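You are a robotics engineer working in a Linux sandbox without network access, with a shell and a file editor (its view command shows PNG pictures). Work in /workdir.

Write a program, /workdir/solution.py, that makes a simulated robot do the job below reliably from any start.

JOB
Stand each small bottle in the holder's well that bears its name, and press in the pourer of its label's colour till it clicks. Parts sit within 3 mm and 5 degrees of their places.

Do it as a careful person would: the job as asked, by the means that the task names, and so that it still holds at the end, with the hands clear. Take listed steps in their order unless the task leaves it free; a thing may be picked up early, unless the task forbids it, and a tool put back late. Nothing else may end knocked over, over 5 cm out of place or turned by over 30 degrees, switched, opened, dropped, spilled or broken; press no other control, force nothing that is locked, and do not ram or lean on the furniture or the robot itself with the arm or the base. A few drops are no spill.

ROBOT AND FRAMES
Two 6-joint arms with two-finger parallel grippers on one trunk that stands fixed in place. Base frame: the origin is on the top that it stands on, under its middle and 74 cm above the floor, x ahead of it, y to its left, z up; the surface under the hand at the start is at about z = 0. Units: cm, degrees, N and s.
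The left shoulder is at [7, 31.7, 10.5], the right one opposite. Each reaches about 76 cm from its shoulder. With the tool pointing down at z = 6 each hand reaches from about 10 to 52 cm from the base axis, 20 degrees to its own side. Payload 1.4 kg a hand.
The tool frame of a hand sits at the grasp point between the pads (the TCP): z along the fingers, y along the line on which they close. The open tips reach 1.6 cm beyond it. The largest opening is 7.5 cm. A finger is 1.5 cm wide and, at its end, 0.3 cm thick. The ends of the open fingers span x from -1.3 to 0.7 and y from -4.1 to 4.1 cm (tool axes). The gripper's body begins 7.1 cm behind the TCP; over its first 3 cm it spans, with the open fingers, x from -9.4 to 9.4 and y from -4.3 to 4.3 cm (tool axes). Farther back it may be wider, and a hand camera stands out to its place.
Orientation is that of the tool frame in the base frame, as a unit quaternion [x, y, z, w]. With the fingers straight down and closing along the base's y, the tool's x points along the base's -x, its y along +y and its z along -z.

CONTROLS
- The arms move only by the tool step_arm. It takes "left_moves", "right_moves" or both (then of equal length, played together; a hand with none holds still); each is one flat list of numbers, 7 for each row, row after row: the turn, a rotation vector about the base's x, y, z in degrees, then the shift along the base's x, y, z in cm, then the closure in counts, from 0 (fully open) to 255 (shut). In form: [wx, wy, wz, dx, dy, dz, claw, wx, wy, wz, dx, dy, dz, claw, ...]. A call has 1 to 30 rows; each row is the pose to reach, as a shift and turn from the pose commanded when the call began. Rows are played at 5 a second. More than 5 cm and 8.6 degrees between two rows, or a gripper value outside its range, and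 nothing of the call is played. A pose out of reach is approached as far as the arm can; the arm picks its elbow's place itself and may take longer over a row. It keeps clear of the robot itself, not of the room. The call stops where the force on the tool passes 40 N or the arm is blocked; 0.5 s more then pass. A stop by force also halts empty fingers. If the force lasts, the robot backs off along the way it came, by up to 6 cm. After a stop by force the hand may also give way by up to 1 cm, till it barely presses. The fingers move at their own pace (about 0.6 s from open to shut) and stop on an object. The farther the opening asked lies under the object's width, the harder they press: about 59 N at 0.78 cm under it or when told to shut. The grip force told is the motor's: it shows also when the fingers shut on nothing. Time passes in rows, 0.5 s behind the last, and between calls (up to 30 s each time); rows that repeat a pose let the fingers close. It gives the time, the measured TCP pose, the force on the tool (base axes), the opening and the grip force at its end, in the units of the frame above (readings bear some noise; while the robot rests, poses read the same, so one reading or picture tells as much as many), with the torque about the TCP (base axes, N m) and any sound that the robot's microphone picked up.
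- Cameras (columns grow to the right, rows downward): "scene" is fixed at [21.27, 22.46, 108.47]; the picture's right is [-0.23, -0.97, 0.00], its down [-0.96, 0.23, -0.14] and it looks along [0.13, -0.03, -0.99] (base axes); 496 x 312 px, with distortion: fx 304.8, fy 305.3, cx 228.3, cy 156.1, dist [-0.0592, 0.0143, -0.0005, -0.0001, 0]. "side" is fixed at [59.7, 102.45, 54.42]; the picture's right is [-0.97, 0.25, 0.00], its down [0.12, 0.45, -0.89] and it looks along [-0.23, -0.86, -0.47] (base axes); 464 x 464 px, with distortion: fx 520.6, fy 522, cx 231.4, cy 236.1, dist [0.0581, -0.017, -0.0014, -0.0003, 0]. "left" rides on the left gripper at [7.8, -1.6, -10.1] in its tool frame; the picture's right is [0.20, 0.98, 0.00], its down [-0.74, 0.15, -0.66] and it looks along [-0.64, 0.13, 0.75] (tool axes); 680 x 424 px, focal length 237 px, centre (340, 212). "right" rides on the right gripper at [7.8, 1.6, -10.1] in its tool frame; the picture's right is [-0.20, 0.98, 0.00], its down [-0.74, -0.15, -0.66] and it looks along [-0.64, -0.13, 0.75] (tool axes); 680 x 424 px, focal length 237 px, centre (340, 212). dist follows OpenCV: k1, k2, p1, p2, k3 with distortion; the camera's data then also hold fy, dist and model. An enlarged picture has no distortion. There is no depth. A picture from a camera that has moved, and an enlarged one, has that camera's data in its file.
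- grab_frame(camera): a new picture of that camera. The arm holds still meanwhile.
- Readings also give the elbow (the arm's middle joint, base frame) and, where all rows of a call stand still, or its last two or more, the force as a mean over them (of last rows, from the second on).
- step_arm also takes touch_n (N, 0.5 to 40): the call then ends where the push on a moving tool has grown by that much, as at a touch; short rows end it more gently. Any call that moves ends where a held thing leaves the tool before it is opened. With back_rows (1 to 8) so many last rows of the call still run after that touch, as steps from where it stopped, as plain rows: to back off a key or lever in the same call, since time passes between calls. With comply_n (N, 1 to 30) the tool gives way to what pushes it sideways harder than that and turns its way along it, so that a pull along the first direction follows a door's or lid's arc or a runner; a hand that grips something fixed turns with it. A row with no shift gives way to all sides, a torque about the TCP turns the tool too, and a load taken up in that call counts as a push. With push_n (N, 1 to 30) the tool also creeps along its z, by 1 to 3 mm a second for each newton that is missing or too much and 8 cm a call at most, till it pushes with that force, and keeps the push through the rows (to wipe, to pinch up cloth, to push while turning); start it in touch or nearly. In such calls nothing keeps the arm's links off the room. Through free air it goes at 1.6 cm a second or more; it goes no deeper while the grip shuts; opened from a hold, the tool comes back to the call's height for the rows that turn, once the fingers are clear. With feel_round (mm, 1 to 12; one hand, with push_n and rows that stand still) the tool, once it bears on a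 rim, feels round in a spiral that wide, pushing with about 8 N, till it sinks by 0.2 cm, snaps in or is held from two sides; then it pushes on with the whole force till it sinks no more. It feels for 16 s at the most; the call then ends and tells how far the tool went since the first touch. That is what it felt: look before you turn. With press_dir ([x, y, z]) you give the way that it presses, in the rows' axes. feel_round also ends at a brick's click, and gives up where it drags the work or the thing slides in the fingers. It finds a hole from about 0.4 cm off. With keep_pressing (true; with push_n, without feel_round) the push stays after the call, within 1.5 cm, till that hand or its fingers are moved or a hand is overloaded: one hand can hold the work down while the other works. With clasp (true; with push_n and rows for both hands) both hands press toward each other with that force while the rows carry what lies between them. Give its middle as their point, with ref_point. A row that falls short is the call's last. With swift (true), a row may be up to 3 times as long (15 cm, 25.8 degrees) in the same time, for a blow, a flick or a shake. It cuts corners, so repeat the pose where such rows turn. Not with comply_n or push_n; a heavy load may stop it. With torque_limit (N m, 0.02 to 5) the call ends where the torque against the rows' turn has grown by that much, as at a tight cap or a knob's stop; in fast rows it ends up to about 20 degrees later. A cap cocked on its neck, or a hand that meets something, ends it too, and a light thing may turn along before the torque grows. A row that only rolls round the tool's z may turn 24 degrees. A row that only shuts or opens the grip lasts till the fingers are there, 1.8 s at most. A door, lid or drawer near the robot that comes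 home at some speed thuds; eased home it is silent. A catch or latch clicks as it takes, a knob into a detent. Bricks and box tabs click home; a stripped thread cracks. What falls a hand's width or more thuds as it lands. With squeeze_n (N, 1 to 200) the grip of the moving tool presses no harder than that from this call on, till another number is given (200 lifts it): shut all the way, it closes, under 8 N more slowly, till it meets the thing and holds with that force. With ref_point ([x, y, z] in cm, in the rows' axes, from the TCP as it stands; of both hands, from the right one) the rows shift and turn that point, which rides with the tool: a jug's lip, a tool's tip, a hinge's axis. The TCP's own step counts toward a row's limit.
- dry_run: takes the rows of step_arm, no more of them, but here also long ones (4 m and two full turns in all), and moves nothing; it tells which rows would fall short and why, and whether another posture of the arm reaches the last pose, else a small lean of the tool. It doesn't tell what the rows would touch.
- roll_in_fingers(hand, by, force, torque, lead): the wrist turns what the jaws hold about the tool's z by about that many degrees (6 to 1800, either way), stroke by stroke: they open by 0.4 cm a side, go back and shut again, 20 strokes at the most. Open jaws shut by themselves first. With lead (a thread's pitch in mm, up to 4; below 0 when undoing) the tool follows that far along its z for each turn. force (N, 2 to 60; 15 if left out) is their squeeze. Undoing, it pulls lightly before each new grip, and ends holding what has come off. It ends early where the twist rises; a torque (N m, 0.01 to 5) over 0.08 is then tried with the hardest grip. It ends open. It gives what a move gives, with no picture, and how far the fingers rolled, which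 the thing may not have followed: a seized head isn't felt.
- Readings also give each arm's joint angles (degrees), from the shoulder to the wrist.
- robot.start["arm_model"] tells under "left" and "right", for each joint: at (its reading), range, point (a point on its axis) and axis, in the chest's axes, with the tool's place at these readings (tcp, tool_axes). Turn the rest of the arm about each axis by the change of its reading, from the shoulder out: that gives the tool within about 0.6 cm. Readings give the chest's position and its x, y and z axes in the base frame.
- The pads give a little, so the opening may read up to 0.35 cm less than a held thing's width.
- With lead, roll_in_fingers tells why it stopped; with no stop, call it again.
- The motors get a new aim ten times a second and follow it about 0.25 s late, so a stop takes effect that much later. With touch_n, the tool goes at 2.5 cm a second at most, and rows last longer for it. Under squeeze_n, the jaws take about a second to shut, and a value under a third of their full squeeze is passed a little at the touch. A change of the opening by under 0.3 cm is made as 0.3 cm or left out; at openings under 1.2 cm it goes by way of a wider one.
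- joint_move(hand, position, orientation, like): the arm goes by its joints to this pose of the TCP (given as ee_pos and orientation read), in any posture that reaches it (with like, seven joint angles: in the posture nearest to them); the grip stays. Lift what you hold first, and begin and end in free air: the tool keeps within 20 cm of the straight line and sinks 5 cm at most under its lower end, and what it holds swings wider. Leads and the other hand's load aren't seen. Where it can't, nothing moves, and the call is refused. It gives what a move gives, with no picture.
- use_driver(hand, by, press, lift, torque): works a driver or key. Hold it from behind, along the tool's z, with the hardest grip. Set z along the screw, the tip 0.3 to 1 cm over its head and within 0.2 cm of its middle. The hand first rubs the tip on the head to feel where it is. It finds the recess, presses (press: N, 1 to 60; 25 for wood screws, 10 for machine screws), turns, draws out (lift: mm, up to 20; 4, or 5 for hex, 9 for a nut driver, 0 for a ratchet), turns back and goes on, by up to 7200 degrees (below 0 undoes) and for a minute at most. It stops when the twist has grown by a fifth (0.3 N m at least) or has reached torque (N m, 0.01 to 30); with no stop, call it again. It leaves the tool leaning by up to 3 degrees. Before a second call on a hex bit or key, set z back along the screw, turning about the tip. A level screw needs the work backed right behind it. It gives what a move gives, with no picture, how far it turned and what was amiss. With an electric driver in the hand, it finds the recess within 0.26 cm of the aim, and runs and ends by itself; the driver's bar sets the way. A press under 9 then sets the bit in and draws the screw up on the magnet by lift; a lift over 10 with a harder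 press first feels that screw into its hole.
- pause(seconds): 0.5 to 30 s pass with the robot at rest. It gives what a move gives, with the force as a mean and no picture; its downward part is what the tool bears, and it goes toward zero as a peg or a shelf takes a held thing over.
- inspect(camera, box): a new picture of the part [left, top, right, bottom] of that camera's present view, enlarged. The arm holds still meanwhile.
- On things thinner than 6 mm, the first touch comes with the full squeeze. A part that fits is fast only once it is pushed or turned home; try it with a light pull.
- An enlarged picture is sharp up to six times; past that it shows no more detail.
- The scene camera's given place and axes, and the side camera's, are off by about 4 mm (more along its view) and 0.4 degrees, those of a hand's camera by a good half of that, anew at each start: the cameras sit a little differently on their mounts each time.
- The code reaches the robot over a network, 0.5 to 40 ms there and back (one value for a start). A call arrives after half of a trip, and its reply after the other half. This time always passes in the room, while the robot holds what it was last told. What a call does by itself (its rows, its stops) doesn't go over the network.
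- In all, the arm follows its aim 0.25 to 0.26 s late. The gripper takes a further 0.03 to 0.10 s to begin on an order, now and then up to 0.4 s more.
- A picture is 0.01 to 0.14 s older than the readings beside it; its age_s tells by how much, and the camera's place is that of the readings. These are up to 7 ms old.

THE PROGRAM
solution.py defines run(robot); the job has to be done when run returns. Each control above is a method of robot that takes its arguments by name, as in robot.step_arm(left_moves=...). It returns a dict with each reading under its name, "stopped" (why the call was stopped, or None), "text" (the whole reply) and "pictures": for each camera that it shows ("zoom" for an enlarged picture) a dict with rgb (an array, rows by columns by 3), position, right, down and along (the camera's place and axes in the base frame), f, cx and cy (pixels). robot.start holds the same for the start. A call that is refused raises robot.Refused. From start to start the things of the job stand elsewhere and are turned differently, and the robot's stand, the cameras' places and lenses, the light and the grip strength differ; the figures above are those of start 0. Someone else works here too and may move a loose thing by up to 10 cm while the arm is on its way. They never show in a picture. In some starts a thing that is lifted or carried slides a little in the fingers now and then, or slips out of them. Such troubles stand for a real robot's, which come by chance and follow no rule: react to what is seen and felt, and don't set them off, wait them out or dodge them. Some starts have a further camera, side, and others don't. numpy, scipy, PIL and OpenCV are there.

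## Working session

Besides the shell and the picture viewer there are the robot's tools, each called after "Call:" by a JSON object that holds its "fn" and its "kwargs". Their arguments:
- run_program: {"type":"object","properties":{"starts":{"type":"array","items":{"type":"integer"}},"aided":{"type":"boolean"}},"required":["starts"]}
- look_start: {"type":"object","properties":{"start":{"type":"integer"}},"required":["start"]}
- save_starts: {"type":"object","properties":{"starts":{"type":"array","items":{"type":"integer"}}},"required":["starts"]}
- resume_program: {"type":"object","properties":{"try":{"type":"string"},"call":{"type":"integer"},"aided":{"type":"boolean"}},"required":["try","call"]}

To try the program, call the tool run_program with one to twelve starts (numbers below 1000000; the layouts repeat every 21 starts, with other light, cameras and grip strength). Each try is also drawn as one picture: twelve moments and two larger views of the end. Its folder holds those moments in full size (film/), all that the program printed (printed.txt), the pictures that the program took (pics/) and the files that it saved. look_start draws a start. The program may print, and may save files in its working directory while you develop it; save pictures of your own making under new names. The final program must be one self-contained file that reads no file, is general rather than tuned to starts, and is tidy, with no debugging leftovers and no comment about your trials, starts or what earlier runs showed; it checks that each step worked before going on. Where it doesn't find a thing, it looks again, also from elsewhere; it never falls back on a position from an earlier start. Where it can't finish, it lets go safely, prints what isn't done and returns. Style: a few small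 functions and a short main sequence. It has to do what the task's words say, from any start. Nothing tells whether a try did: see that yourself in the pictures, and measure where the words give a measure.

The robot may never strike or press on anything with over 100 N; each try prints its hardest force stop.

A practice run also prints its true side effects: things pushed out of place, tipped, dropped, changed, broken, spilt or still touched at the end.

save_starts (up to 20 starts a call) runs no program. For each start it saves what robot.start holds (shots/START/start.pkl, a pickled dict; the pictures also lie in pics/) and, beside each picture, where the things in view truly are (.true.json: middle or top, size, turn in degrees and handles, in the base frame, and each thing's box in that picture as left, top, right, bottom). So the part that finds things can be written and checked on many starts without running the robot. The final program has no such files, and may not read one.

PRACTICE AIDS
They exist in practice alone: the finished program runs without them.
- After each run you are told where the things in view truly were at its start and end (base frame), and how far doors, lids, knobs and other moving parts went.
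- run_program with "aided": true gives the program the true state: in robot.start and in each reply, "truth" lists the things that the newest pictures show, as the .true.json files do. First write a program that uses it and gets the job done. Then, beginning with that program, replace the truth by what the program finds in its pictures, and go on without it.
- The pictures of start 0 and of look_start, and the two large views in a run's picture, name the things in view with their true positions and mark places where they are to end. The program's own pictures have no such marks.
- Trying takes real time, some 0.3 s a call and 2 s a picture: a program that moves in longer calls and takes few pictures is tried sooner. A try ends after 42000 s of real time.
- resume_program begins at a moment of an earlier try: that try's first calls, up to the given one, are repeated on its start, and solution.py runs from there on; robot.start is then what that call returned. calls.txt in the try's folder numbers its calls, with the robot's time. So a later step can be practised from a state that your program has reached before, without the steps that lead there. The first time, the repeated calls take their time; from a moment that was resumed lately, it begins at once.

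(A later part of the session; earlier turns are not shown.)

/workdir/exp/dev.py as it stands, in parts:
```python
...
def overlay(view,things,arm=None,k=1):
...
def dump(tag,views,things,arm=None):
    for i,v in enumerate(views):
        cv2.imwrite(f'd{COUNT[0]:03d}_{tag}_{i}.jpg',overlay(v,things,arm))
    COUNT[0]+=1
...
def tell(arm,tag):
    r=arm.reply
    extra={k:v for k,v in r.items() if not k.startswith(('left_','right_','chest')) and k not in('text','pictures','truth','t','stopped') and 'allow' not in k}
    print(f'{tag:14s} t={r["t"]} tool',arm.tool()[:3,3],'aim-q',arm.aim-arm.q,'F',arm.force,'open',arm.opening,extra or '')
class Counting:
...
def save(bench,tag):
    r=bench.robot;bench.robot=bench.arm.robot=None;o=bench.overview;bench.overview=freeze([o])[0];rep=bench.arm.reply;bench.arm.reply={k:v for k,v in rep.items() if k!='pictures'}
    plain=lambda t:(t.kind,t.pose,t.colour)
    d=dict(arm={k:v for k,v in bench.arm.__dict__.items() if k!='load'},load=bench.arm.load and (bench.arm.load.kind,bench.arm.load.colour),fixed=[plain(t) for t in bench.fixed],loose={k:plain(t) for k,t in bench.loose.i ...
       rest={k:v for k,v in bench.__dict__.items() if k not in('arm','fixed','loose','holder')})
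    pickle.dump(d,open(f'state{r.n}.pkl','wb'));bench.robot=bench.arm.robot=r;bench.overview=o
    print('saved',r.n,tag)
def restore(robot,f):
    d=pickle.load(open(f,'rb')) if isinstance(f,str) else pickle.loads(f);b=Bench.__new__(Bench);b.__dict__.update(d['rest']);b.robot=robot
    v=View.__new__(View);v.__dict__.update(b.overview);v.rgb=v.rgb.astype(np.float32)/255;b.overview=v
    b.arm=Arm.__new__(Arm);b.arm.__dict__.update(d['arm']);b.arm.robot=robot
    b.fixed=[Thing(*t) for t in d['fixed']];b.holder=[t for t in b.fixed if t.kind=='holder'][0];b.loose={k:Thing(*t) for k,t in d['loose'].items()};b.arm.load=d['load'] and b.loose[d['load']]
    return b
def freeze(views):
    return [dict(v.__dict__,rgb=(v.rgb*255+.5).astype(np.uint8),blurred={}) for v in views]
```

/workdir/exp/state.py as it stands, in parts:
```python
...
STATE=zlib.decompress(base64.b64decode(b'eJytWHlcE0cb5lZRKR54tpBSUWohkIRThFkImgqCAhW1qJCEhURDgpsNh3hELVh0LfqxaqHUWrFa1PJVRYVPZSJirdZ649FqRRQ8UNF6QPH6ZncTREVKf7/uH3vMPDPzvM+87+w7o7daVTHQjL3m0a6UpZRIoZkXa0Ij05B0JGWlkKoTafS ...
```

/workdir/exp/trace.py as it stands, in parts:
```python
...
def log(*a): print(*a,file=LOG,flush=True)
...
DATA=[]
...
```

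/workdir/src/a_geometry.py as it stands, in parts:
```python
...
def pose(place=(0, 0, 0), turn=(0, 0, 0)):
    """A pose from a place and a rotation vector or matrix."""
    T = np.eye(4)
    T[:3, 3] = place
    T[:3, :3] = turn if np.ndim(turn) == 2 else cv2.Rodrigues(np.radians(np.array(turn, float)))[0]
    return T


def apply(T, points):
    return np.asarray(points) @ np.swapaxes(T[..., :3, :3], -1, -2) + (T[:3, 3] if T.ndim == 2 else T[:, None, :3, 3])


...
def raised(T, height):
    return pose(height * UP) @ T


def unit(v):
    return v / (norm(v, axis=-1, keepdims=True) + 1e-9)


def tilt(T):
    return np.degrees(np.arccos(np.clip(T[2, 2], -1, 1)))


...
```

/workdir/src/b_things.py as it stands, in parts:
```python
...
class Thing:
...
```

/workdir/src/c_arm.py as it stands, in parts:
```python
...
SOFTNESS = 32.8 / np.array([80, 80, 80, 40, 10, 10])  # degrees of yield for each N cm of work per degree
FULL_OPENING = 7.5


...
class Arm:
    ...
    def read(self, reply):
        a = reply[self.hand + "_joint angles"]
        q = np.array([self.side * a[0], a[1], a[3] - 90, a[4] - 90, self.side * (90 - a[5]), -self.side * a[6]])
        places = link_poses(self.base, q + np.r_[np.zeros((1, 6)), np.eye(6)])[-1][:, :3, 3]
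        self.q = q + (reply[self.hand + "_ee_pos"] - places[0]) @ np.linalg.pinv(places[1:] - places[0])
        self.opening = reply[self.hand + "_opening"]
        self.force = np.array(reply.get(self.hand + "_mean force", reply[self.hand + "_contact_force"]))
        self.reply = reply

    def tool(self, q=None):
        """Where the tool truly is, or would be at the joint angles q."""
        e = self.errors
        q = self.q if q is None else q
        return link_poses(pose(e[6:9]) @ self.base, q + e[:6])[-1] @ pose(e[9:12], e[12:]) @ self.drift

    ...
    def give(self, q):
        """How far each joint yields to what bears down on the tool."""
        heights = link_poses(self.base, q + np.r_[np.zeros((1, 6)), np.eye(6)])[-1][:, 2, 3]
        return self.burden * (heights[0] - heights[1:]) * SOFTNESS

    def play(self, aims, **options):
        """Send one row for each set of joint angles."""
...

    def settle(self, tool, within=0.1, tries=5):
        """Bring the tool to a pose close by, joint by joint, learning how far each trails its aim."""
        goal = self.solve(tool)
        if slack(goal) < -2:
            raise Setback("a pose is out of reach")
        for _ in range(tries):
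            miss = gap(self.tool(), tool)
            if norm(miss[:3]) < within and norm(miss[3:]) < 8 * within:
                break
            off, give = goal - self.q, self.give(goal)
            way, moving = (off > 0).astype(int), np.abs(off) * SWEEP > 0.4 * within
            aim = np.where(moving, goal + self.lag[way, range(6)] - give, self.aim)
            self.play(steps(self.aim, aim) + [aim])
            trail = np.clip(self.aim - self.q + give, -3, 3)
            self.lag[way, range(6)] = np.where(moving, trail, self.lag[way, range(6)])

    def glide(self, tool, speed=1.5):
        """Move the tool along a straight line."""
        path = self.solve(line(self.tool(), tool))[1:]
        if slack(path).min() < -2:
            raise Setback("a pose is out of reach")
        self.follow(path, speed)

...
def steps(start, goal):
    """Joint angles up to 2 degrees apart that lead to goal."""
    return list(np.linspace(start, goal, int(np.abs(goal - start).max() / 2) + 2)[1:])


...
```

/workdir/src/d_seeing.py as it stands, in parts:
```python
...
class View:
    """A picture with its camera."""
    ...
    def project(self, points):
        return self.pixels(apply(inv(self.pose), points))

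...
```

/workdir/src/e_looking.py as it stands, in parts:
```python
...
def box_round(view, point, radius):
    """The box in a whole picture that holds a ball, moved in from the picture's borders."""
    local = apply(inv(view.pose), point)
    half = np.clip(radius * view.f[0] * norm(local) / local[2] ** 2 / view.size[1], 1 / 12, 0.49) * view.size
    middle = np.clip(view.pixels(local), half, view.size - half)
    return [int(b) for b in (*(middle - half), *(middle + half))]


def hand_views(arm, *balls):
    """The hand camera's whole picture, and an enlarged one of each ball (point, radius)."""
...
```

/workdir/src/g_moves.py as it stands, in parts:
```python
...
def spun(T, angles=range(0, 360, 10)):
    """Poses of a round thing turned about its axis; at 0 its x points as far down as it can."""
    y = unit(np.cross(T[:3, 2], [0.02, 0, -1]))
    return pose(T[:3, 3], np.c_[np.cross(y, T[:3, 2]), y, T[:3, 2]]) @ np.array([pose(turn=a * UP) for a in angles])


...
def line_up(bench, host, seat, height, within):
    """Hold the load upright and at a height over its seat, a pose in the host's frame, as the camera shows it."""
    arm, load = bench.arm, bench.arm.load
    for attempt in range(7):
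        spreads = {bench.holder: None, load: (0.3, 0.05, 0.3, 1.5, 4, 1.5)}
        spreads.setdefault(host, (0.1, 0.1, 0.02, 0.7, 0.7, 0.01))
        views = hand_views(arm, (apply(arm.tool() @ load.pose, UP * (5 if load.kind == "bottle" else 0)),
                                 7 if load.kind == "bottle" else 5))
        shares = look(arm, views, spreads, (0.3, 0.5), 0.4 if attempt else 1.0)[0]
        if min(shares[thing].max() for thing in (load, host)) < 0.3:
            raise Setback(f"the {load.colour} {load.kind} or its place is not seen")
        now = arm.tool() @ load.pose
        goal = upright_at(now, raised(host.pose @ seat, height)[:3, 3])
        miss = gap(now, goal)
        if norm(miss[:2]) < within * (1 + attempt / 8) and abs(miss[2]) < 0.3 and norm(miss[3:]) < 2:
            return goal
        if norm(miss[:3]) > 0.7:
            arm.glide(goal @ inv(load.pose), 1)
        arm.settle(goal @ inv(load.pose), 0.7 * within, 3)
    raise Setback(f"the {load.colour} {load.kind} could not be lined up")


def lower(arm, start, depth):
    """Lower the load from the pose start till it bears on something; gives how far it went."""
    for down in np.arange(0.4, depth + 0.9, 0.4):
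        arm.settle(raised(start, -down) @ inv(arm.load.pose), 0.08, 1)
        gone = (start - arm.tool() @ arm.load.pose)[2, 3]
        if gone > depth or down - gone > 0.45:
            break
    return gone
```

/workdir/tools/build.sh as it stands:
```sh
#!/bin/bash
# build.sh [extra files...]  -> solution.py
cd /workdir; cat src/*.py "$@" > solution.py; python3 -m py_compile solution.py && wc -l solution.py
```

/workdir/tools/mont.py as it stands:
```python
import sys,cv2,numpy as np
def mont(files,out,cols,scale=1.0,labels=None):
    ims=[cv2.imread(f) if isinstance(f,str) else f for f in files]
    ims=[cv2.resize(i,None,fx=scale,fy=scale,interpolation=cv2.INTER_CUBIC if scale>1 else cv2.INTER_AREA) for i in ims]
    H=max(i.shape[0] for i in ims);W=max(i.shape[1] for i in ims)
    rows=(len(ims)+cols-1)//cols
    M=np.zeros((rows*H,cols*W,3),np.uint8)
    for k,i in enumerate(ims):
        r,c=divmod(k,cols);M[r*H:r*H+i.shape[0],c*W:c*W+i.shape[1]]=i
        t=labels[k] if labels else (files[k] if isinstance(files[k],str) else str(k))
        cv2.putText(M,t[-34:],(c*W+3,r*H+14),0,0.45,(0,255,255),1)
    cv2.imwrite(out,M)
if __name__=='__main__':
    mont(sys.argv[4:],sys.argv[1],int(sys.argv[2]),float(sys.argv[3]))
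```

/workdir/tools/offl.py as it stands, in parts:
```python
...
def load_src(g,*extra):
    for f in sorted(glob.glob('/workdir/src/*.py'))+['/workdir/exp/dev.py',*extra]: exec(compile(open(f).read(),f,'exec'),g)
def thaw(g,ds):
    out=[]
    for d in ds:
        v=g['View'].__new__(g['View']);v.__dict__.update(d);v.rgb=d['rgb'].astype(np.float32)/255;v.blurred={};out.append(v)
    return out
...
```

View /workdir/v/a.png

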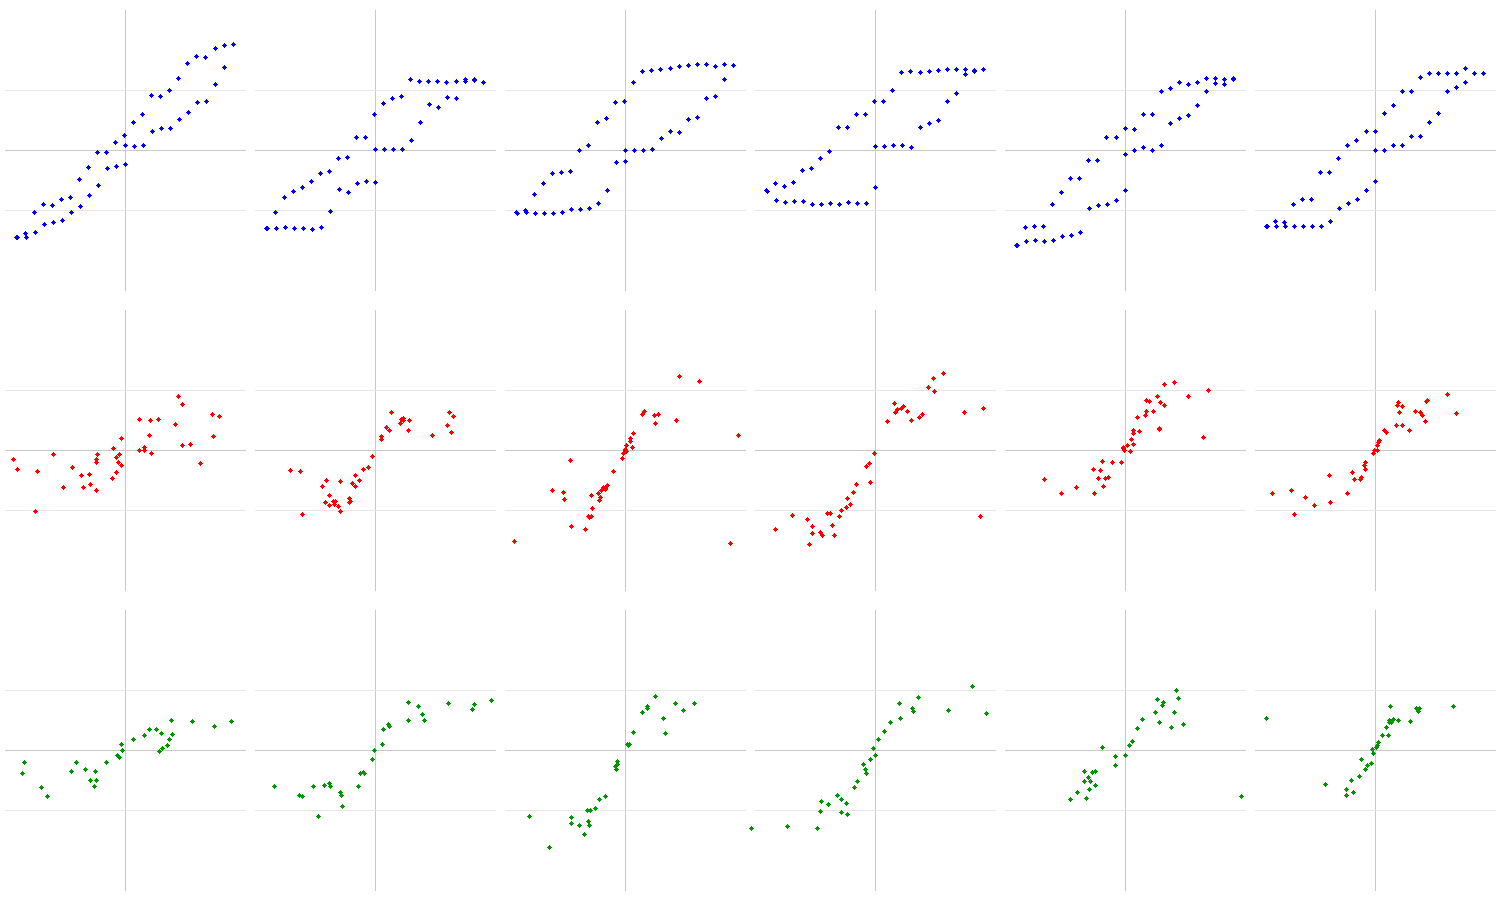

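```bash
cd /workdir; python3 - <<'E'
s=open('src/c_arm.py').read()
a=s.index("    def settle(");b=s.index("    def glide(")
s=s[:a]+'''    def held(self, q=None):
        """The pose of the load, or of the tool if there is none."""
        return self.tool(q) @ self.load.pose if self.load else self.tool(q)

    def settle(self, goal, within=0.1, tries=6, learning=0.6):
        """Bring the load or the tool to a pose close by. Each joint that moves adds scatter, so few are used."""
        choices = np.array(list(itertools.product((0, 1), repeat=6)))[:, None]
        for _ in range(tries):
            misses = np.array([gap(T, goal) for T in self.held(self.q + PROBES)]) * [1, 1, 0.6, 0.05, 0.05, 0.02]
            slopes = (misses[0] - misses[1:]).T * choices
            changes = np.linalg.pinv(slopes, 0.003) @ misses[0]
            left = misses[0] - (slopes @ changes[..., None])[..., 0]
            best = ((left ** 2).sum(1) + 0.04 * (slopes ** 2).sum((1, 2)) + 2e-4 * (changes ** 2).sum(1)).argmin()
            if norm(misses[0]) < within or not best:
                break
            moving, way = choices[best, 0] > 0, ((changes[best] > 0).astype(int), range(6))
            aim = np.where(moving, self.q + changes[best] + self.lag[way] - self.give(self.q), self.aim)
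            self.play(steps(self.aim, aim) + [aim])
            trail = np.clip(self.aim - self.q + self.give(self.q), -2.5, 2.5)
            self.lag[way] += learning * moving * (trail - self.lag[way])

'''+s[b:]
s=s.replace("self.q + np.r_[np.zeros((1, 6)), np.eye(6)]","self.q + PROBES").replace("q + np.r_[np.zeros((1, 6)), np.eye(6)]","q + PROBES")
s=s.replace("FULL_OPENING = 7.5\n","PROBES = np.r_[np.zeros((1, 6)), np.eye(6)]  # each joint turned by a degree\nFULL_OPENING = 7.5\n")
open('src/c_arm.py','w').write(s)
s=open('src/g_moves.py').read()
s=s.replace("arm.settle(goal @ inv(load.pose), 0.7 * within, 3)","arm.settle(goal, 0.7 * within, 4)")
s=s.replace("arm.settle(raised(start, -down) @ inv(arm.load.pose), 0.08, 1)","arm.settle(raised(start, -down), 0, 1, 0)").replace("(start - arm.tool() @ arm.load.pose)[2, 3]","(start - arm.held())[2, 3]").replace("now = arm.tool() @ load.pose","now = arm.held()")
open('src/g_moves.py','w').write(s)
s=open('exp/trace.py').read()
s=s.replace("tool',arm.tool()[:3,3]","held',arm.held()[:3,3]")
open('exp/trace.py','w').write(s)
E
cat > exp/e7.py <<'E'
def run(robot):
    robot=Counting(robot);b=restore(robot,STATE);robot.n=111;arm=b.arm
    bot=b.loose['bottle','blue'];p=b.loose['pourer','green'];seat=pose((MOUTH-CORK)*UP);seats=spun(bot.pose@seat)
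    try:
        start=line_up(b,bot,seat,CORK+.5,.08);log('seat',(bot.pose@seat)[:3,3])
        print('gone',lower(arm,start,2.4))
        v=hand_views(arm,((arm.tool()@p.pose)[:3,3]+2*UP,3));dump('in',v[1:],[p,bot],arm);save(b,'lowered')
        q0=arm.q.copy();lead=arm.aim-arm.q
        for F in range(3,34,3):
            arm.burden=-F;arm.play([q0+lead-arm.give(q0)]*3);log('   F',F,arm.q-q0,arm.reply['right_wrist_torque'],arm.reply['text'][-150:])
            if 'click' in arm.reply['text']: break
        v=hand_views(arm,((arm.tool()@p.pose)[:3,3]+2*UP,3));dump('in',v[1:],[p,bot],arm)
        arm.burden=0;arm.play([q0]*3)
        v=hand_views(arm,((arm.tool()@p.pose)[:3,3]+2*UP,3));dump('in',v[1:],[p,bot],arm)
    finally: pickle.dump(DATA,open('data.pkl','wb'))
E
tools/build.sh exp/dev.py exp/trace.py exp/state.py exp/e7.py; grep -h -A8 pourer shots/16/pics/000_scene.true.json | head -5; python3 -c "
import json
for t in json.load(open('shots/16/pics/000_scene.true.json'))['things']: print(t)"
```

```text
1161 solution.py
{"time_s": 0.0, "things": [{"name": "spiced rum bottle", "centre": [32.5, 4.7, 5.9], "size": [5.4, 5.4, 11.8], "yaw": 33.0, "tilt": 0, "foot_top_z": [0.0, 11.8], "box": [180, 92, 201, 121]}, {"name": "peach syrup bottle", "centre": [9.7, -10.0, 5.9], "size": [5.4, 5.4, 11.8], "yaw": -39.0, "tilt": 0, "foot_top_z": [0.0, 11.8], "box": [167, 192, 190, 215]}, {"name": "basil syrup bottle", "centre": [51.6, -12.0, 5.9], "size": [5.4, 5.4, 11.8], "yaw": 25.0, "tilt": 0, "foot_top_z": [0.0, 11.8], "box": [268, 76, 290, 106]}, {"name": "cacao syrup bottle", "centre": [48.2, -35.7, 5.9], "size": [5.4, 5.4, 11.8], "yaw": -74.0, "tilt": 0, "foot_top_z": [0.0, 11.8], "box": [337, 139, 354, 164]}, {"name": "blue pourer", "centre": [45.5, -5.6, 1.5], "size":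 [3.1, 3.0, 8.0], "yaw": -20.0, "tilt": 90, "foot_top_z": [-0.3, 3.2], "box": [238, 86, 259, 108]}, {"name": "orange pourer", "centre": [18.9, 10.0, 1.5], "size": [3.1, 3.0, 8.0], "yaw": 113.0, "tilt": 90, "foot_top_z": [-0.3, 3.2], "box": [140, 122, 151, 150]}, {"name": "green pourer", "centre": [32.4, -27.0, 4.8], "size": [3.1, 3.0, 8.0], "yaw": -147.0, "tilt": 0, "foot_top_z": [0.8, 8.8]}, {"name": "red pourer", "centre": [38.6, -15.1, 3.0], "size": [3.1, 3.0, 8.0], "yaw": 47.0, "tilt": 70, "foot_top_z": [0.0, 6.1], "box": [246, 128, 273, 139]}, {"name": "pourer block", "centre": [30.1, -25.8, 1.4], "size": [20.0, 5.0, 2.8], "yaw": -27.0, "tilt": 0, "foot_top_z": [0.0, 2.8], "box": [235, 168, 284, 206]}, {"name": "leaflet", "centre": [53.8, 11.1, 13.3], "size": [42.0, 19.3, 26.5], "yaw": -42.0, "tilt": 0, "foot_top_z": [0.0, 26.5], "box": [128, -18, 299, 87]}]}
{'name': 'spiced rum bottle', 'centre': [32.5, 4.7, 5.9], 'size': [5.4, 5.4, 11.8], 'yaw': 33.0, 'tilt': 0, 'foot_top_z': [0.0, 11.8], 'box': [180, 92, 201, 121]}
{'name': 'peach syrup bottle', 'centre': [9.7, -10.0, 5.9], 'size': [5.4, 5.4, 11.8], 'yaw': -39.0, 'tilt': 0, 'foot_top_z': [0.0, 11.8], 'box': [167, 192, 190, 215]}
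{'name': 'basil syrup bottle', 'centre': [51.6, -12.0, 5.9], 'size': [5.4, 5.4, 11.8], 'yaw': 25.0, 'tilt': 0, 'foot_top_z': [0.0, 11.8], 'box': [268, 76, 290, 106]}
{'name': 'cacao syrup bottle', 'centre': [48.2, -35.7, 5.9], 'size': [5.4, 5.4, 11.8], 'yaw': -74.0, 'tilt': 0, 'foot_top_z': [0.0, 11.8], 'box': [337, 139, 354, 164]}
{'name': 'blue pourer', 'centre': [45.5, -5.6, 1.5], 'size': [3.1, 3.0, 8.0], 'yaw': -20.0, 'tilt': 90, 'foot_top_z': [-0.3, 3.2], 'box': [238, 86, 259, 108]}
{'name': 'orange pourer', 'centre': [18.9, 10.0, 1.5], 'size': [3.1, 3.0, 8.0], 'yaw': 113.0, 'tilt': 90, 'foot_top_z': [-0.3, 3.2], 'box': [140, 122, 151, 150]}
{'name': 'green pourer', 'centre': [32.4, -27.0, 4.8], 'size': [3.1, 3.0, 8.0], 'yaw': -147.0, 'tilt': 0, 'foot_top_z': [0.8, 8.8]}
{'name': 'red pourer', 'centre': [38.6, -15.1, 3.0], 'size': [3.1, 3.0, 8.0], 'yaw': 47.0, 'tilt': 70, 'foot_top_z': [0.0, 6.1], 'box': [246, 128, 273, 139]}
{'name': 'pourer block', 'centre': [30.1, -25.8, 1.4], 'size': [20.0, 5.0, 2.8], 'yaw': -27.0, 'tilt': 0, 'foot_top_z': [0.0, 2.8], 'box': [235, 168, 284, 206]}
{'name': 'leaflet', 'centre': [53.8, 11.1, 13.3], 'size': [42.0, 19.3, 26.5], 'yaw': -42.0, 'tilt': 0, 'foot_top_z': [0.0, 26.5], 'box': [128, -18, 299, 87]}
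```

Call:
{"fn": "resume_program", "kwargs": {"try": "runs/013_start15", "call": 111}}

```text
start 15: the program crashed; ended at 153 s after 27 calls; force stops 0; side effects: sp basil pourer is still touched; sp basil pourer does not stay where it was left; picture: runs/015_start15/film.png
truly, at the start (base frame, cm): spiced rum bottle middle [31.5, 5.8, 5.9], turned 54.0 degrees; peach syrup bottle middle [17.0, -13.3, 5.9], turned 1.0 degrees; basil syrup bottle middle [42.4, -36.7, 5.9], turned 92.0 degrees; cacao syrup bottle middle [52.5, -46.7, 5.9], turned -160.0 degrees; blue pourer middle [51.0, -14.9, 1.5], turned -99.0 degrees; orange pourer middle [14.5, 1.7, 1.5], turned -179.0 degrees; green pourer middle [15.5, -21.9, 1.5], turned 44.0 degrees; red pourer middle [38.1, -1.1, 1.5], turned -162.0 degrees; pourer block middle [31.1, -25.5, 1.4], turned -45.0 degrees; leaflet middle [57.2, 3.2, 13.3], turned -43.0 degrees
truly, at the end (base frame, cm): spiced rum bottle middle [31.5, -7.2, 7.2], turned 43.0 degrees; peach syrup bottle middle [17.0, -13.3, 5.9], turned 1.0 degrees; basil syrup bottle middle [42.4, -36.7, 5.9], turned 92.0 degrees; cacao syrup bottle middle [52.5, -46.7, 5.9], turned -160.0 degrees; blue pourer middle [51.0, -14.9, 1.5], turned -99.0 degrees; orange pourer middle [14.5, 1.7, 1.5], turned -179.0 degrees; green pourer middle [33.2, -5.7, 16.9], turned 128.0 degrees; red pourer middle [35.5, -2.0, 1.5], turned 18.0 degrees; pourer block middle [31.1, -25.5, 1.4], turned -45.0 degrees; leaflet middle [57.2, 3.2, 13.3], turned -43.0 degrees
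gone 0.38346878981283794
saved 124 lowered
Traceback (most recent call last):
  File "solution.py", line 1159, in run
    arm.burden=0;arm.play([q0]*3)
                 ~~~~~~~~^^^^^^^^
  File "solution.py", line 1133, in play
    try: _play(arm,aims,**k)
         ~~~~~^^^^^^^^^^^^^^
  File "solution.py", line 295, in play
    self.read(self.robot.step_arm(**{self.hand + "_moves": np.ravel(rows).tolist()}, **options))
              ~~~~~~~~~~~~~~~~~~~^^^^^^^^^^^^^^^^^^^^^^^^^^^^^^^^^^^^^^^^^^^^^^^^^^^^^^^^^^^^^^
  File "solution.py", line 1103, in g
    s.n+=1;rep=f(**kw)
               ~^^^^^^
Refused: row 1 steps farther than a row can; nothing moved
```

```bash
cd /workdir; cut -c1-220 runs/015_start15/log.txt | grep -v "^ *$"| sed 's/\] .*opening.*/]/' | head -60;  python3 tools/mont.py v/a.png 2 1 $(ls runs/015_start15/d*.jpg | tail -4)
```

```text
>> line_up
 look d000 hand [-0.01 -0.02 -0.    0.06 -0.04  0.01] | holder 3.5  | pourergreen [0.6  0.56] [ 0.01  0.01 -0.01 -0.05  0.49  0.17] | bottleblue [0.17 0.18 0.82] [ 0.01  0.01 -0.    0.1  -0.06 -0.  ]
114 t=134.4 n2 held [31.22 -8.23 13.3 ] aim-q [-0.42  1.06 -1.45  0.62  0.61  0.46] F [-2.   0.4 -2.1] op 2.86 
115 t=135.5 n3 held [31.46 -8.09 13.42] aim-q [-0.24  0.66 -0.81 -1.64  0.4   0.46] F [-0.9 -0.5 -1.8] op 2.86 
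116 t=136.6 n3 held [31.3  -8.21 13.3 ] aim-q [-0.18  0.73 -0.77  0.68  0.28  0.47] F [-0.5 -0.8 -0.9] op 2.86 
117 t=137.7 n3 held [31.49 -8.15 13.19] aim-q [-0.08  0.6  -0.76 -1.27  0.23  0.25] F [-2.1 -0.1 -0.4] op 2.86 
 look d001 hand [-0.07  0.    0.02  0.08  0.12 -0.03] | holder 3.4  | pourergreen [0.6  0.57] [ 0.   -0.01 -0.    0.07 -0.01 -0.  ] | bottleblue [0.21 0.22 0.8 ] [-0.05  0.   -0.    0.17  0.1  -0.  ]
<< line_up 5.7s 
seat [31.33 -8.16 10.7 ]
>> lower
120 t=139.1 n3 held [31.36 -8.13 12.86] aim-q [-0.12  0.66 -0.75  0.88  0.21 -0.62] F [-0.6  0.3 -0.9] op 2.86 
121 t=140.0 n2 held [31.39 -7.97 12.83] aim-q [-0.31  1.   -0.49  0.91  0.32 -0.33] F [-2.3 -0.9  0. ] op 2.86 
122 t=141.1 n3 held [31.97 -7.65 12.82] aim-q [-0.22  0.69  1.3   0.23  0.21  0.69] F [-0.8 -0.5  3.4] op 2.86 
<< lower 3.0s 0.38346878981283794
125 t=142.2 n3 held [32.27 -7.45 12.8 ] aim-q [-0.2   1.11  1.8   2.49  0.05  0.59] F [-1.   -0.47  5.04] op 2.86 
   F 3 [-0.03  0.27  0.43 -1.48 -0.02  0.11] [-0.09, 0.05, -0.04] llow a turn about the tool's z of: [120.0, -110.0]
chest position: [0.02, 0.01, 10.51]
chest axes: [[1.0, 0.0, 0.0], [0.0, 1.0, 0.0], [0.0, 0.0, 1.0]]
126 t=143.3 n3 held [32.44 -7.36 12.75] aim-q [-0.05  1.59  2.47  4.09 -0.36  0.4 ] F [-1.44 -0.39  6.53] op 2.86 
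   F 6 [-0.17  0.49  0.69 -2.3   0.22  0.3 ] [-0.01, 0.02, -0.04] turn about the tool's z of: [130.0, -110.0]
chest position: [0.02, 0.01, 10.51]
chest axes: [[1.0, 0.0, 0.0001], [0.0, 1.0, 0.0], [-0.0001, 0.0, 1.0]]
127 t=144.5 n3 held [32.52 -7.29 12.71] aim-q [ 0.05  2.24  3.11  5.5  -0.83  0.2 ] F [-3.28 -1.95 11.04] op 2.86 
   F 9 [-0.27  0.53  0.98 -2.93  0.51  0.5 ] [-0.15, 0.09, -0.06] turn about the tool's z of: [130.0, -120.0]
chest position: [0.02, 0.01, 10.51]
chest axes: [[1.0, 0.0, 0.0001], [0.0, 1.0, 0.0], [-0.0001, 0.0, 1.0]]
128 t=145.6 n3 held [32.53 -7.32 12.51] aim-q [ 0.06  3.04  3.4   7.02 -0.9   0.3 ] F [-4.01 -2.21 12.38] op 2.86 
   F 12 [-0.28  0.43  1.62 -3.67  0.41  0.4 ] [-0.13, 0.08, -0.04] turn about the tool's z of: [130.0, -120.0]
chest position: [0.02, 0.01, 10.51]
chest axes: [[1.0, 0.0, 0.0001], [0.0, 1.0, 0.0], [-0.0001, 0.0, 1.0]]
129 t=146.7 n3 held [32.54 -7.26 12.25] aim-q [ 0.03  3.43  4.04  8.21 -1.19  0.2 ] F [-5.12 -3.25 14.61] op 2.86 
   F 15 [-0.25  0.73  1.91 -4.08  0.52  0.5 ] [-0.12, 0.07, -0.07] turn about the tool's z of: [130.0, -120.0]
chest position: [0.02, 0.01, 10.51]
chest axes: [[1.0, 0.0, 0.0002], [0.0, 1.0, 0.0], [-0.0002, 0.0, 1.0]]
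130 t=147.8 n3 held [32.46 -7.26 12.16] aim-q [-0.03  4.39  4.45  9.45 -1.35  0.3 ] F [-6.17 -4.28 17.19] op 2.86 
   F 18 [-0.19  0.47  2.43 -4.54  0.51  0.4 ] [-0.19, 0.11, -0.06] turn about the tool's z of: [130.0, -120.0]
chest position: [0.02, 0.01, 10.51]
chest axes: [[1.0, 0.0, 0.0002], [0.0, 1.0, 0.0], [-0.0002, 0.0, 1.0]]
131 t=148.9 n3 held [32.4  -7.1  12.03] aim-q [-0.3   5.11  4.85 11.04 -1.51  0.39] F [-7.4  -6.01 19.85] op 2.86 
   F 21 [ 0.08  0.45  2.96 -5.35  0.49  0.3 ] [-0.05, 0.19, 0.04] turn about the tool's z of: [130.0, -120.0]
chest position: [0.02, 0.01, 10.51]
chest axes: [[1.0, 0.0, 0.0002], [0.0, 1.0, 0.0], [-0.0002, 0.0, 1.0]]
132 t=150.0 n3 held [32.41 -7.22 11.7 ] aim-q [-0.08  5.87  4.97 12.59 -1.78  0.39] F [-8.31 -6.81 22.19] op 2.86 
   F 24 [-0.14  0.38  3.77 -6.12  0.58  0.3 ] [-0.11, 0.2, -0.01] turn about the tool's z of: [130.0, -120.0]
chest position: [0.02, 0.01, 10.51]
chest axes: [[1.0, 0.0, 0.0003], [0.0, 1.0, 0.0], [-0.0003, 0.0, 1.0]]
133 t=151.1 n3 held [32.42 -7.09 11.62] aim-q [-0.18  6.45  5.61 13.99 -2.05  0.49] F [-8.5  -7.32 23.1 ] op 2.86 
   F 27 [-0.04  0.5   4.06 -6.74  0.68  0.21] [-0.1, 0.2, 0.05] turn about the tool's z of: [130.0, -120.0]
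chest position: [0.02, 0.01, 10.51]
chest axes: [[1.0, 0.0, 0.0003], [0.0, 1.0, 0.0], [-0.0003, 0.0, 1.0]]
134 t=152.2 n3 held [32.77 -6.74 11.48] aim-q [-0.09  6.4   6.   16.92 -2.53  0.6 ] F [-6.99 -5.22 22.61] op 2.86 
   F 30 [-0.13  1.25  4.6  -8.89  0.98  0.11] [-0.1, 0.17, 0.02] turn about the tool's z of: [130.0, -120.0]
chest position: [0.02, 0.01, 10.51]
chest axes: [[1.0, 0.0, 0.0003], [0.0, 1.0, 0.0], [-0.0003, 0.0, 1.0]]
135 t=153.3 n3 held [32.79 -6.66 11.43] aim-q [-0.18  6.93  6.87 17.95 -2.71  0.6 ] F [-7.7  -5.65 24.59] op 2.86 
   F 33 [-0.04  1.41  4.65 -9.14  0.98  0.11] [-0.06, 0.22, 0.04] turn about the tool's z of: [130.0, -120.0]
chest position: [0.02, 0.01, 10.51]
chest axes: [[1.0, 0.0, 0.0003], [0.0, 1.0, 0.0], [-0.0003, 0.0, 1.0]]
138 t=153.3 n3 held [32.79 -6.66 11.43] aim-q [-0.18  6.93  6.87 17.95 -2.71  0.6 ] F [-7.7  -5.65 24.59] op 2.86 
```

View /workdir/v/a.png

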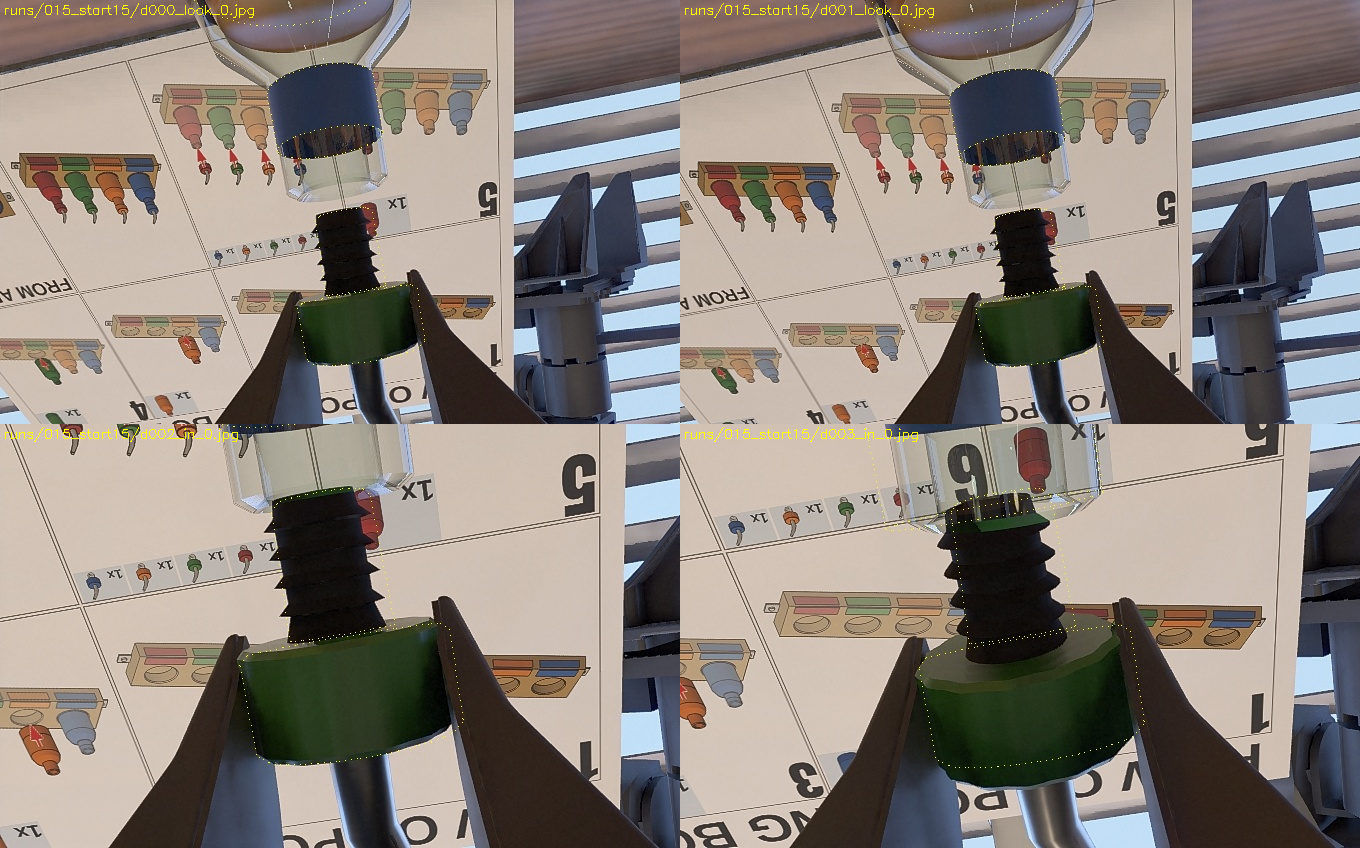

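```bash
cd /workdir; cat > exp/e7.py <<'E'
def run(robot):
    robot=Counting(robot);b=restore(robot,STATE);robot.n=111;arm=b.arm
    bot=b.loose['bottle','blue'];p=b.loose['pourer','green'];seat=pose((MOUTH-CORK)*UP);seats=spun(bot.pose@seat)
    start=line_up(b,bot,seat,CORK+.5,.08);S=(bot.pose@seat)[:3,3];start[:2,3]=S[:2]
    d=unit(arm.tool()[:3,2]*[1,1,0]);l=np.cross(UP,d);print('held',p.pose[:3,3],p.pose[:3,2],'lens',arm.lens[:3,3],'tilt',tilt(bot.pose))
    keep=[]
    for od,ol in [(x,0) for x in(0,.15,-.15,.3,-.3,.45,-.45,.6,-.6)]:
        g=pose(od*d+ol*l)@start;arm.settle(g,.05,6)
        v=hand_views(arm,(arm.held()[:3,3],5));keep.append((freeze(v),arm.tool(),arm.held(),bot.pose))
        aim=arm.aim.copy();h0=arm.held()[:3,3]
        a2=aim.copy();a2[1]=arm.q[1]+1.2/.55+.9;arm.play(list(np.linspace(aim,a2,5)[1:])+[a2])
        h=arm.held()[:3,3];print(f'{od:5.2f} {ol:5.2f} from',np.array([(h0-S)@d,(h0-S)@l,h0[2]]),'to',np.array([(h-S)@d,(h-S)@l,h[2]]),arm.force[2])
        a3=aim.copy();a3[1]=arm.q[1]-(h0[2]+.1-h[2])/.55-.8;arm.play([a3]*2)
    pickle.dump(keep,open('views.pkl','wb'))
    robot.inspect(camera='side',box=box_round(View(robot.grab_frame(camera='side')['pictures']['side']),S+3*UP,4))
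E
tools/build.sh exp/dev.py exp/trace.py exp/state.py exp/e7.py
```

```text
1161 solution.py
```

Call:
{"fn": "resume_program", "kwargs": {"try": "runs/013_start15", "call": 111}}

```text
start 15: the program ran to its end; ended at 182 s after 68 calls; force stops 0; side effects: sp basil pourer is still touched; picture: runs/016_start15/film.png
truly, at the start (base frame, cm): spiced rum bottle middle [31.5, 5.8, 5.9], turned 54.0 degrees; peach syrup bottle middle [17.0, -13.3, 5.9], turned 1.0 degrees; basil syrup bottle middle [42.4, -36.7, 5.9], turned 92.0 degrees; cacao syrup bottle middle [52.5, -46.7, 5.9], turned -160.0 degrees; blue pourer middle [51.0, -14.9, 1.5], turned -99.0 degrees; orange pourer middle [14.5, 1.7, 1.5], turned -179.0 degrees; green pourer middle [15.5, -21.9, 1.5], turned 44.0 degrees; red pourer middle [38.1, -1.1, 1.5], turned -162.0 degrees; pourer block middle [31.1, -25.5, 1.4], turned -45.0 degrees; leaflet middle [57.2, 3.2, 13.3], turned -43.0 degrees
truly, at the end (base frame, cm): spiced rum bottle middle [30.9, -7.6, 6.9], turned 43.0 degrees; peach syrup bottle middle [17.0, -13.3, 5.9], turned 1.0 degrees; basil syrup bottle middle [42.4, -36.7, 5.9], turned 92.0 degrees; cacao syrup bottle middle [52.5, -46.7, 5.9], turned -160.0 degrees; blue pourer middle [51.0, -14.9, 1.5], turned -99.0 degrees; orange pourer middle [14.5, 1.7, 1.5], turned -179.0 degrees; green pourer middle [31.4, -7.6, 17.3], turned 125.0 degrees; red pourer middle [35.5, -2.0, 1.5], turned 18.0 degrees; pourer block middle [31.1, -25.5, 1.4], turned -45.0 degrees; leaflet middle [57.2, 3.2, 13.3], turned -43.0 degrees
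held [2.42 0.09 1.72] [-0.85 -0.   -0.53] lens [  7.97   1.52 -10.23] tilt 0.2952903530517996
 0.00  0.00 from [ 0.06 -0.   13.26] to [ 0.81 -0.12 12.87] 1.7
 0.15  0.00 from [ 0.1   0.01 13.27] to [ 0.58 -0.06 12.85] 3.3
-0.15  0.00 from [-0.18  0.09 13.2 ] to [-0.12  0.1  11.84] 0.8
 0.30  0.00 from [ 0.35 -0.03 13.22] to [ 0.93 -0.08 12.84] 2.9
-0.30  0.00 from [-0.27  0.02 13.29] to [ 0.21 -0.1  12.73] 2.5
 0.45  0.00 from [ 0.41  0.01 13.25] to [ 1.21  0.02 12.83] 1.7
-0.45  0.00 from [-0.52 -0.   13.28] to [-0.35  0.03 11.97] 0.9
 0.60  0.00 from [ 0.62 -0.02 13.19] to [ 1.51 -0.09 12.83] 2.2
-0.60  0.00 from [-0.56  0.   13.22] to [ 0.14 -0.1  12.89] 2.3
```

```bash
cd /workdir; cat > exp/t12.py <<'E'
from tools.offl import *
from tools.mont import mont
load_src(globals())
b0=restore(None,'runs/013_start15/state92.pkl');b=restore(None,'runs/013_start15/state111.pkl');arm=b.arm
K=pickle.load(open('runs/016_start15/views.pkl','rb'))
vs=thaw(globals(),K[2][0]);v=vs[1];tool=K[2][1]
P0=b0.arm.load.pose;P1=inv(tool)@K[2][2];print(P0[:3,3],P0[:3,2],apply(P0,COLLAR*UP),P1[:3,3],P1[:3,2],apply(P1,COLLAR*UP))
ims=[]
for P in(P0,P1):
    im=overlay(v,[Thing('pourer',tool@P,'green'),Thing('bottle',K[2][3],'blue')],k=3);ims.append(im[150:1250,700:1400])
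mont(ims,'v/a.png',2,1,['grasp','fit'])
E
python3 - < exp/t12.py
```

```text
[ 2.39 -0.01  2.08] [-0.87  0.   -0.5 ] [ 0.01 -0.    0.71] [2.42 0.09 1.72] [-0.85 -0.   -0.53] [0.08 0.08 0.27]
```

View /workdir/v/a.png

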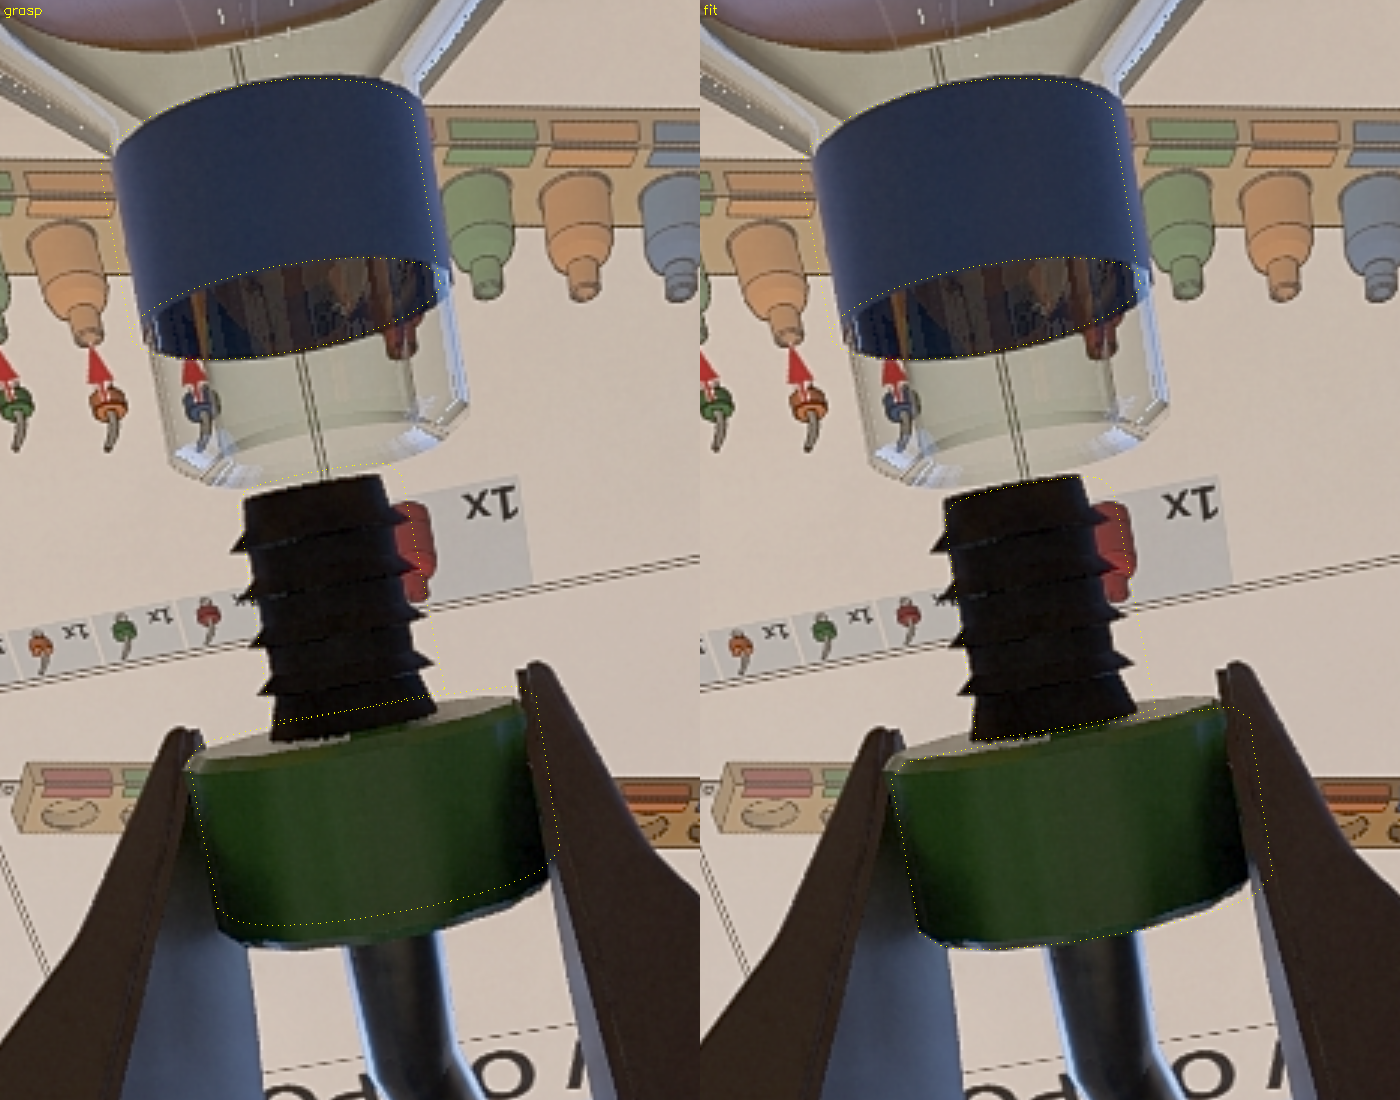

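```bash
cd /workdir; cat > exp/t12.py <<'E'
from tools.offl import *
from tools.mont import mont
load_src(globals())
b0=restore(None,'runs/013_start15/state92.pkl')
K=pickle.load(open('runs/016_start15/views.pkl','rb'))
ims=[]
for k in (2,6):
    vs=thaw(globals(),K[k][0]);v=vs[1];tool=K[k][1]
    P=tool@b0.arm.load.pose@pose((0,0,.1));ax=P[:3,2];side=unit(np.cross(ax,v.pose[:3,3]-P[:3,3]))
    us,zs=np.arange(-2,2,1/170),np.arange(-2.4,4,1/170)
    pts=P[:3,3]+us[None,:,None]*side+zs[::-1,None,None]*ax
    im=cv2.remap(v.rgb,v.project(pts).astype(np.float32),None,cv2.INTER_CUBIC);im=(np.clip(im[...,::-1],0,1)**.55*255).astype(np.uint8).copy()
    for u in np.arange(-1.5,1.6,.5): im[::4,int((u+2)*170)]=(0,0,255)
    for z in np.arange(-2,4,.5): im[int((4-z)*170)-1,::4]=(0,0,255)
    ims.append(im);print(apply(inv(v.pose),P[:3,3]),v.pose[2,3]-P[2,3],v.f)
mont(ims,'v/a.png',2,1,['',''])
E
python3 - < exp/t12.py
```

```text
[-0.34 -3.66 13.09] 2.011808564081976 [519.9 519.9]
[-0.34 -3.66 13.09] 2.0765093006734716 [519.9 519.9]
```

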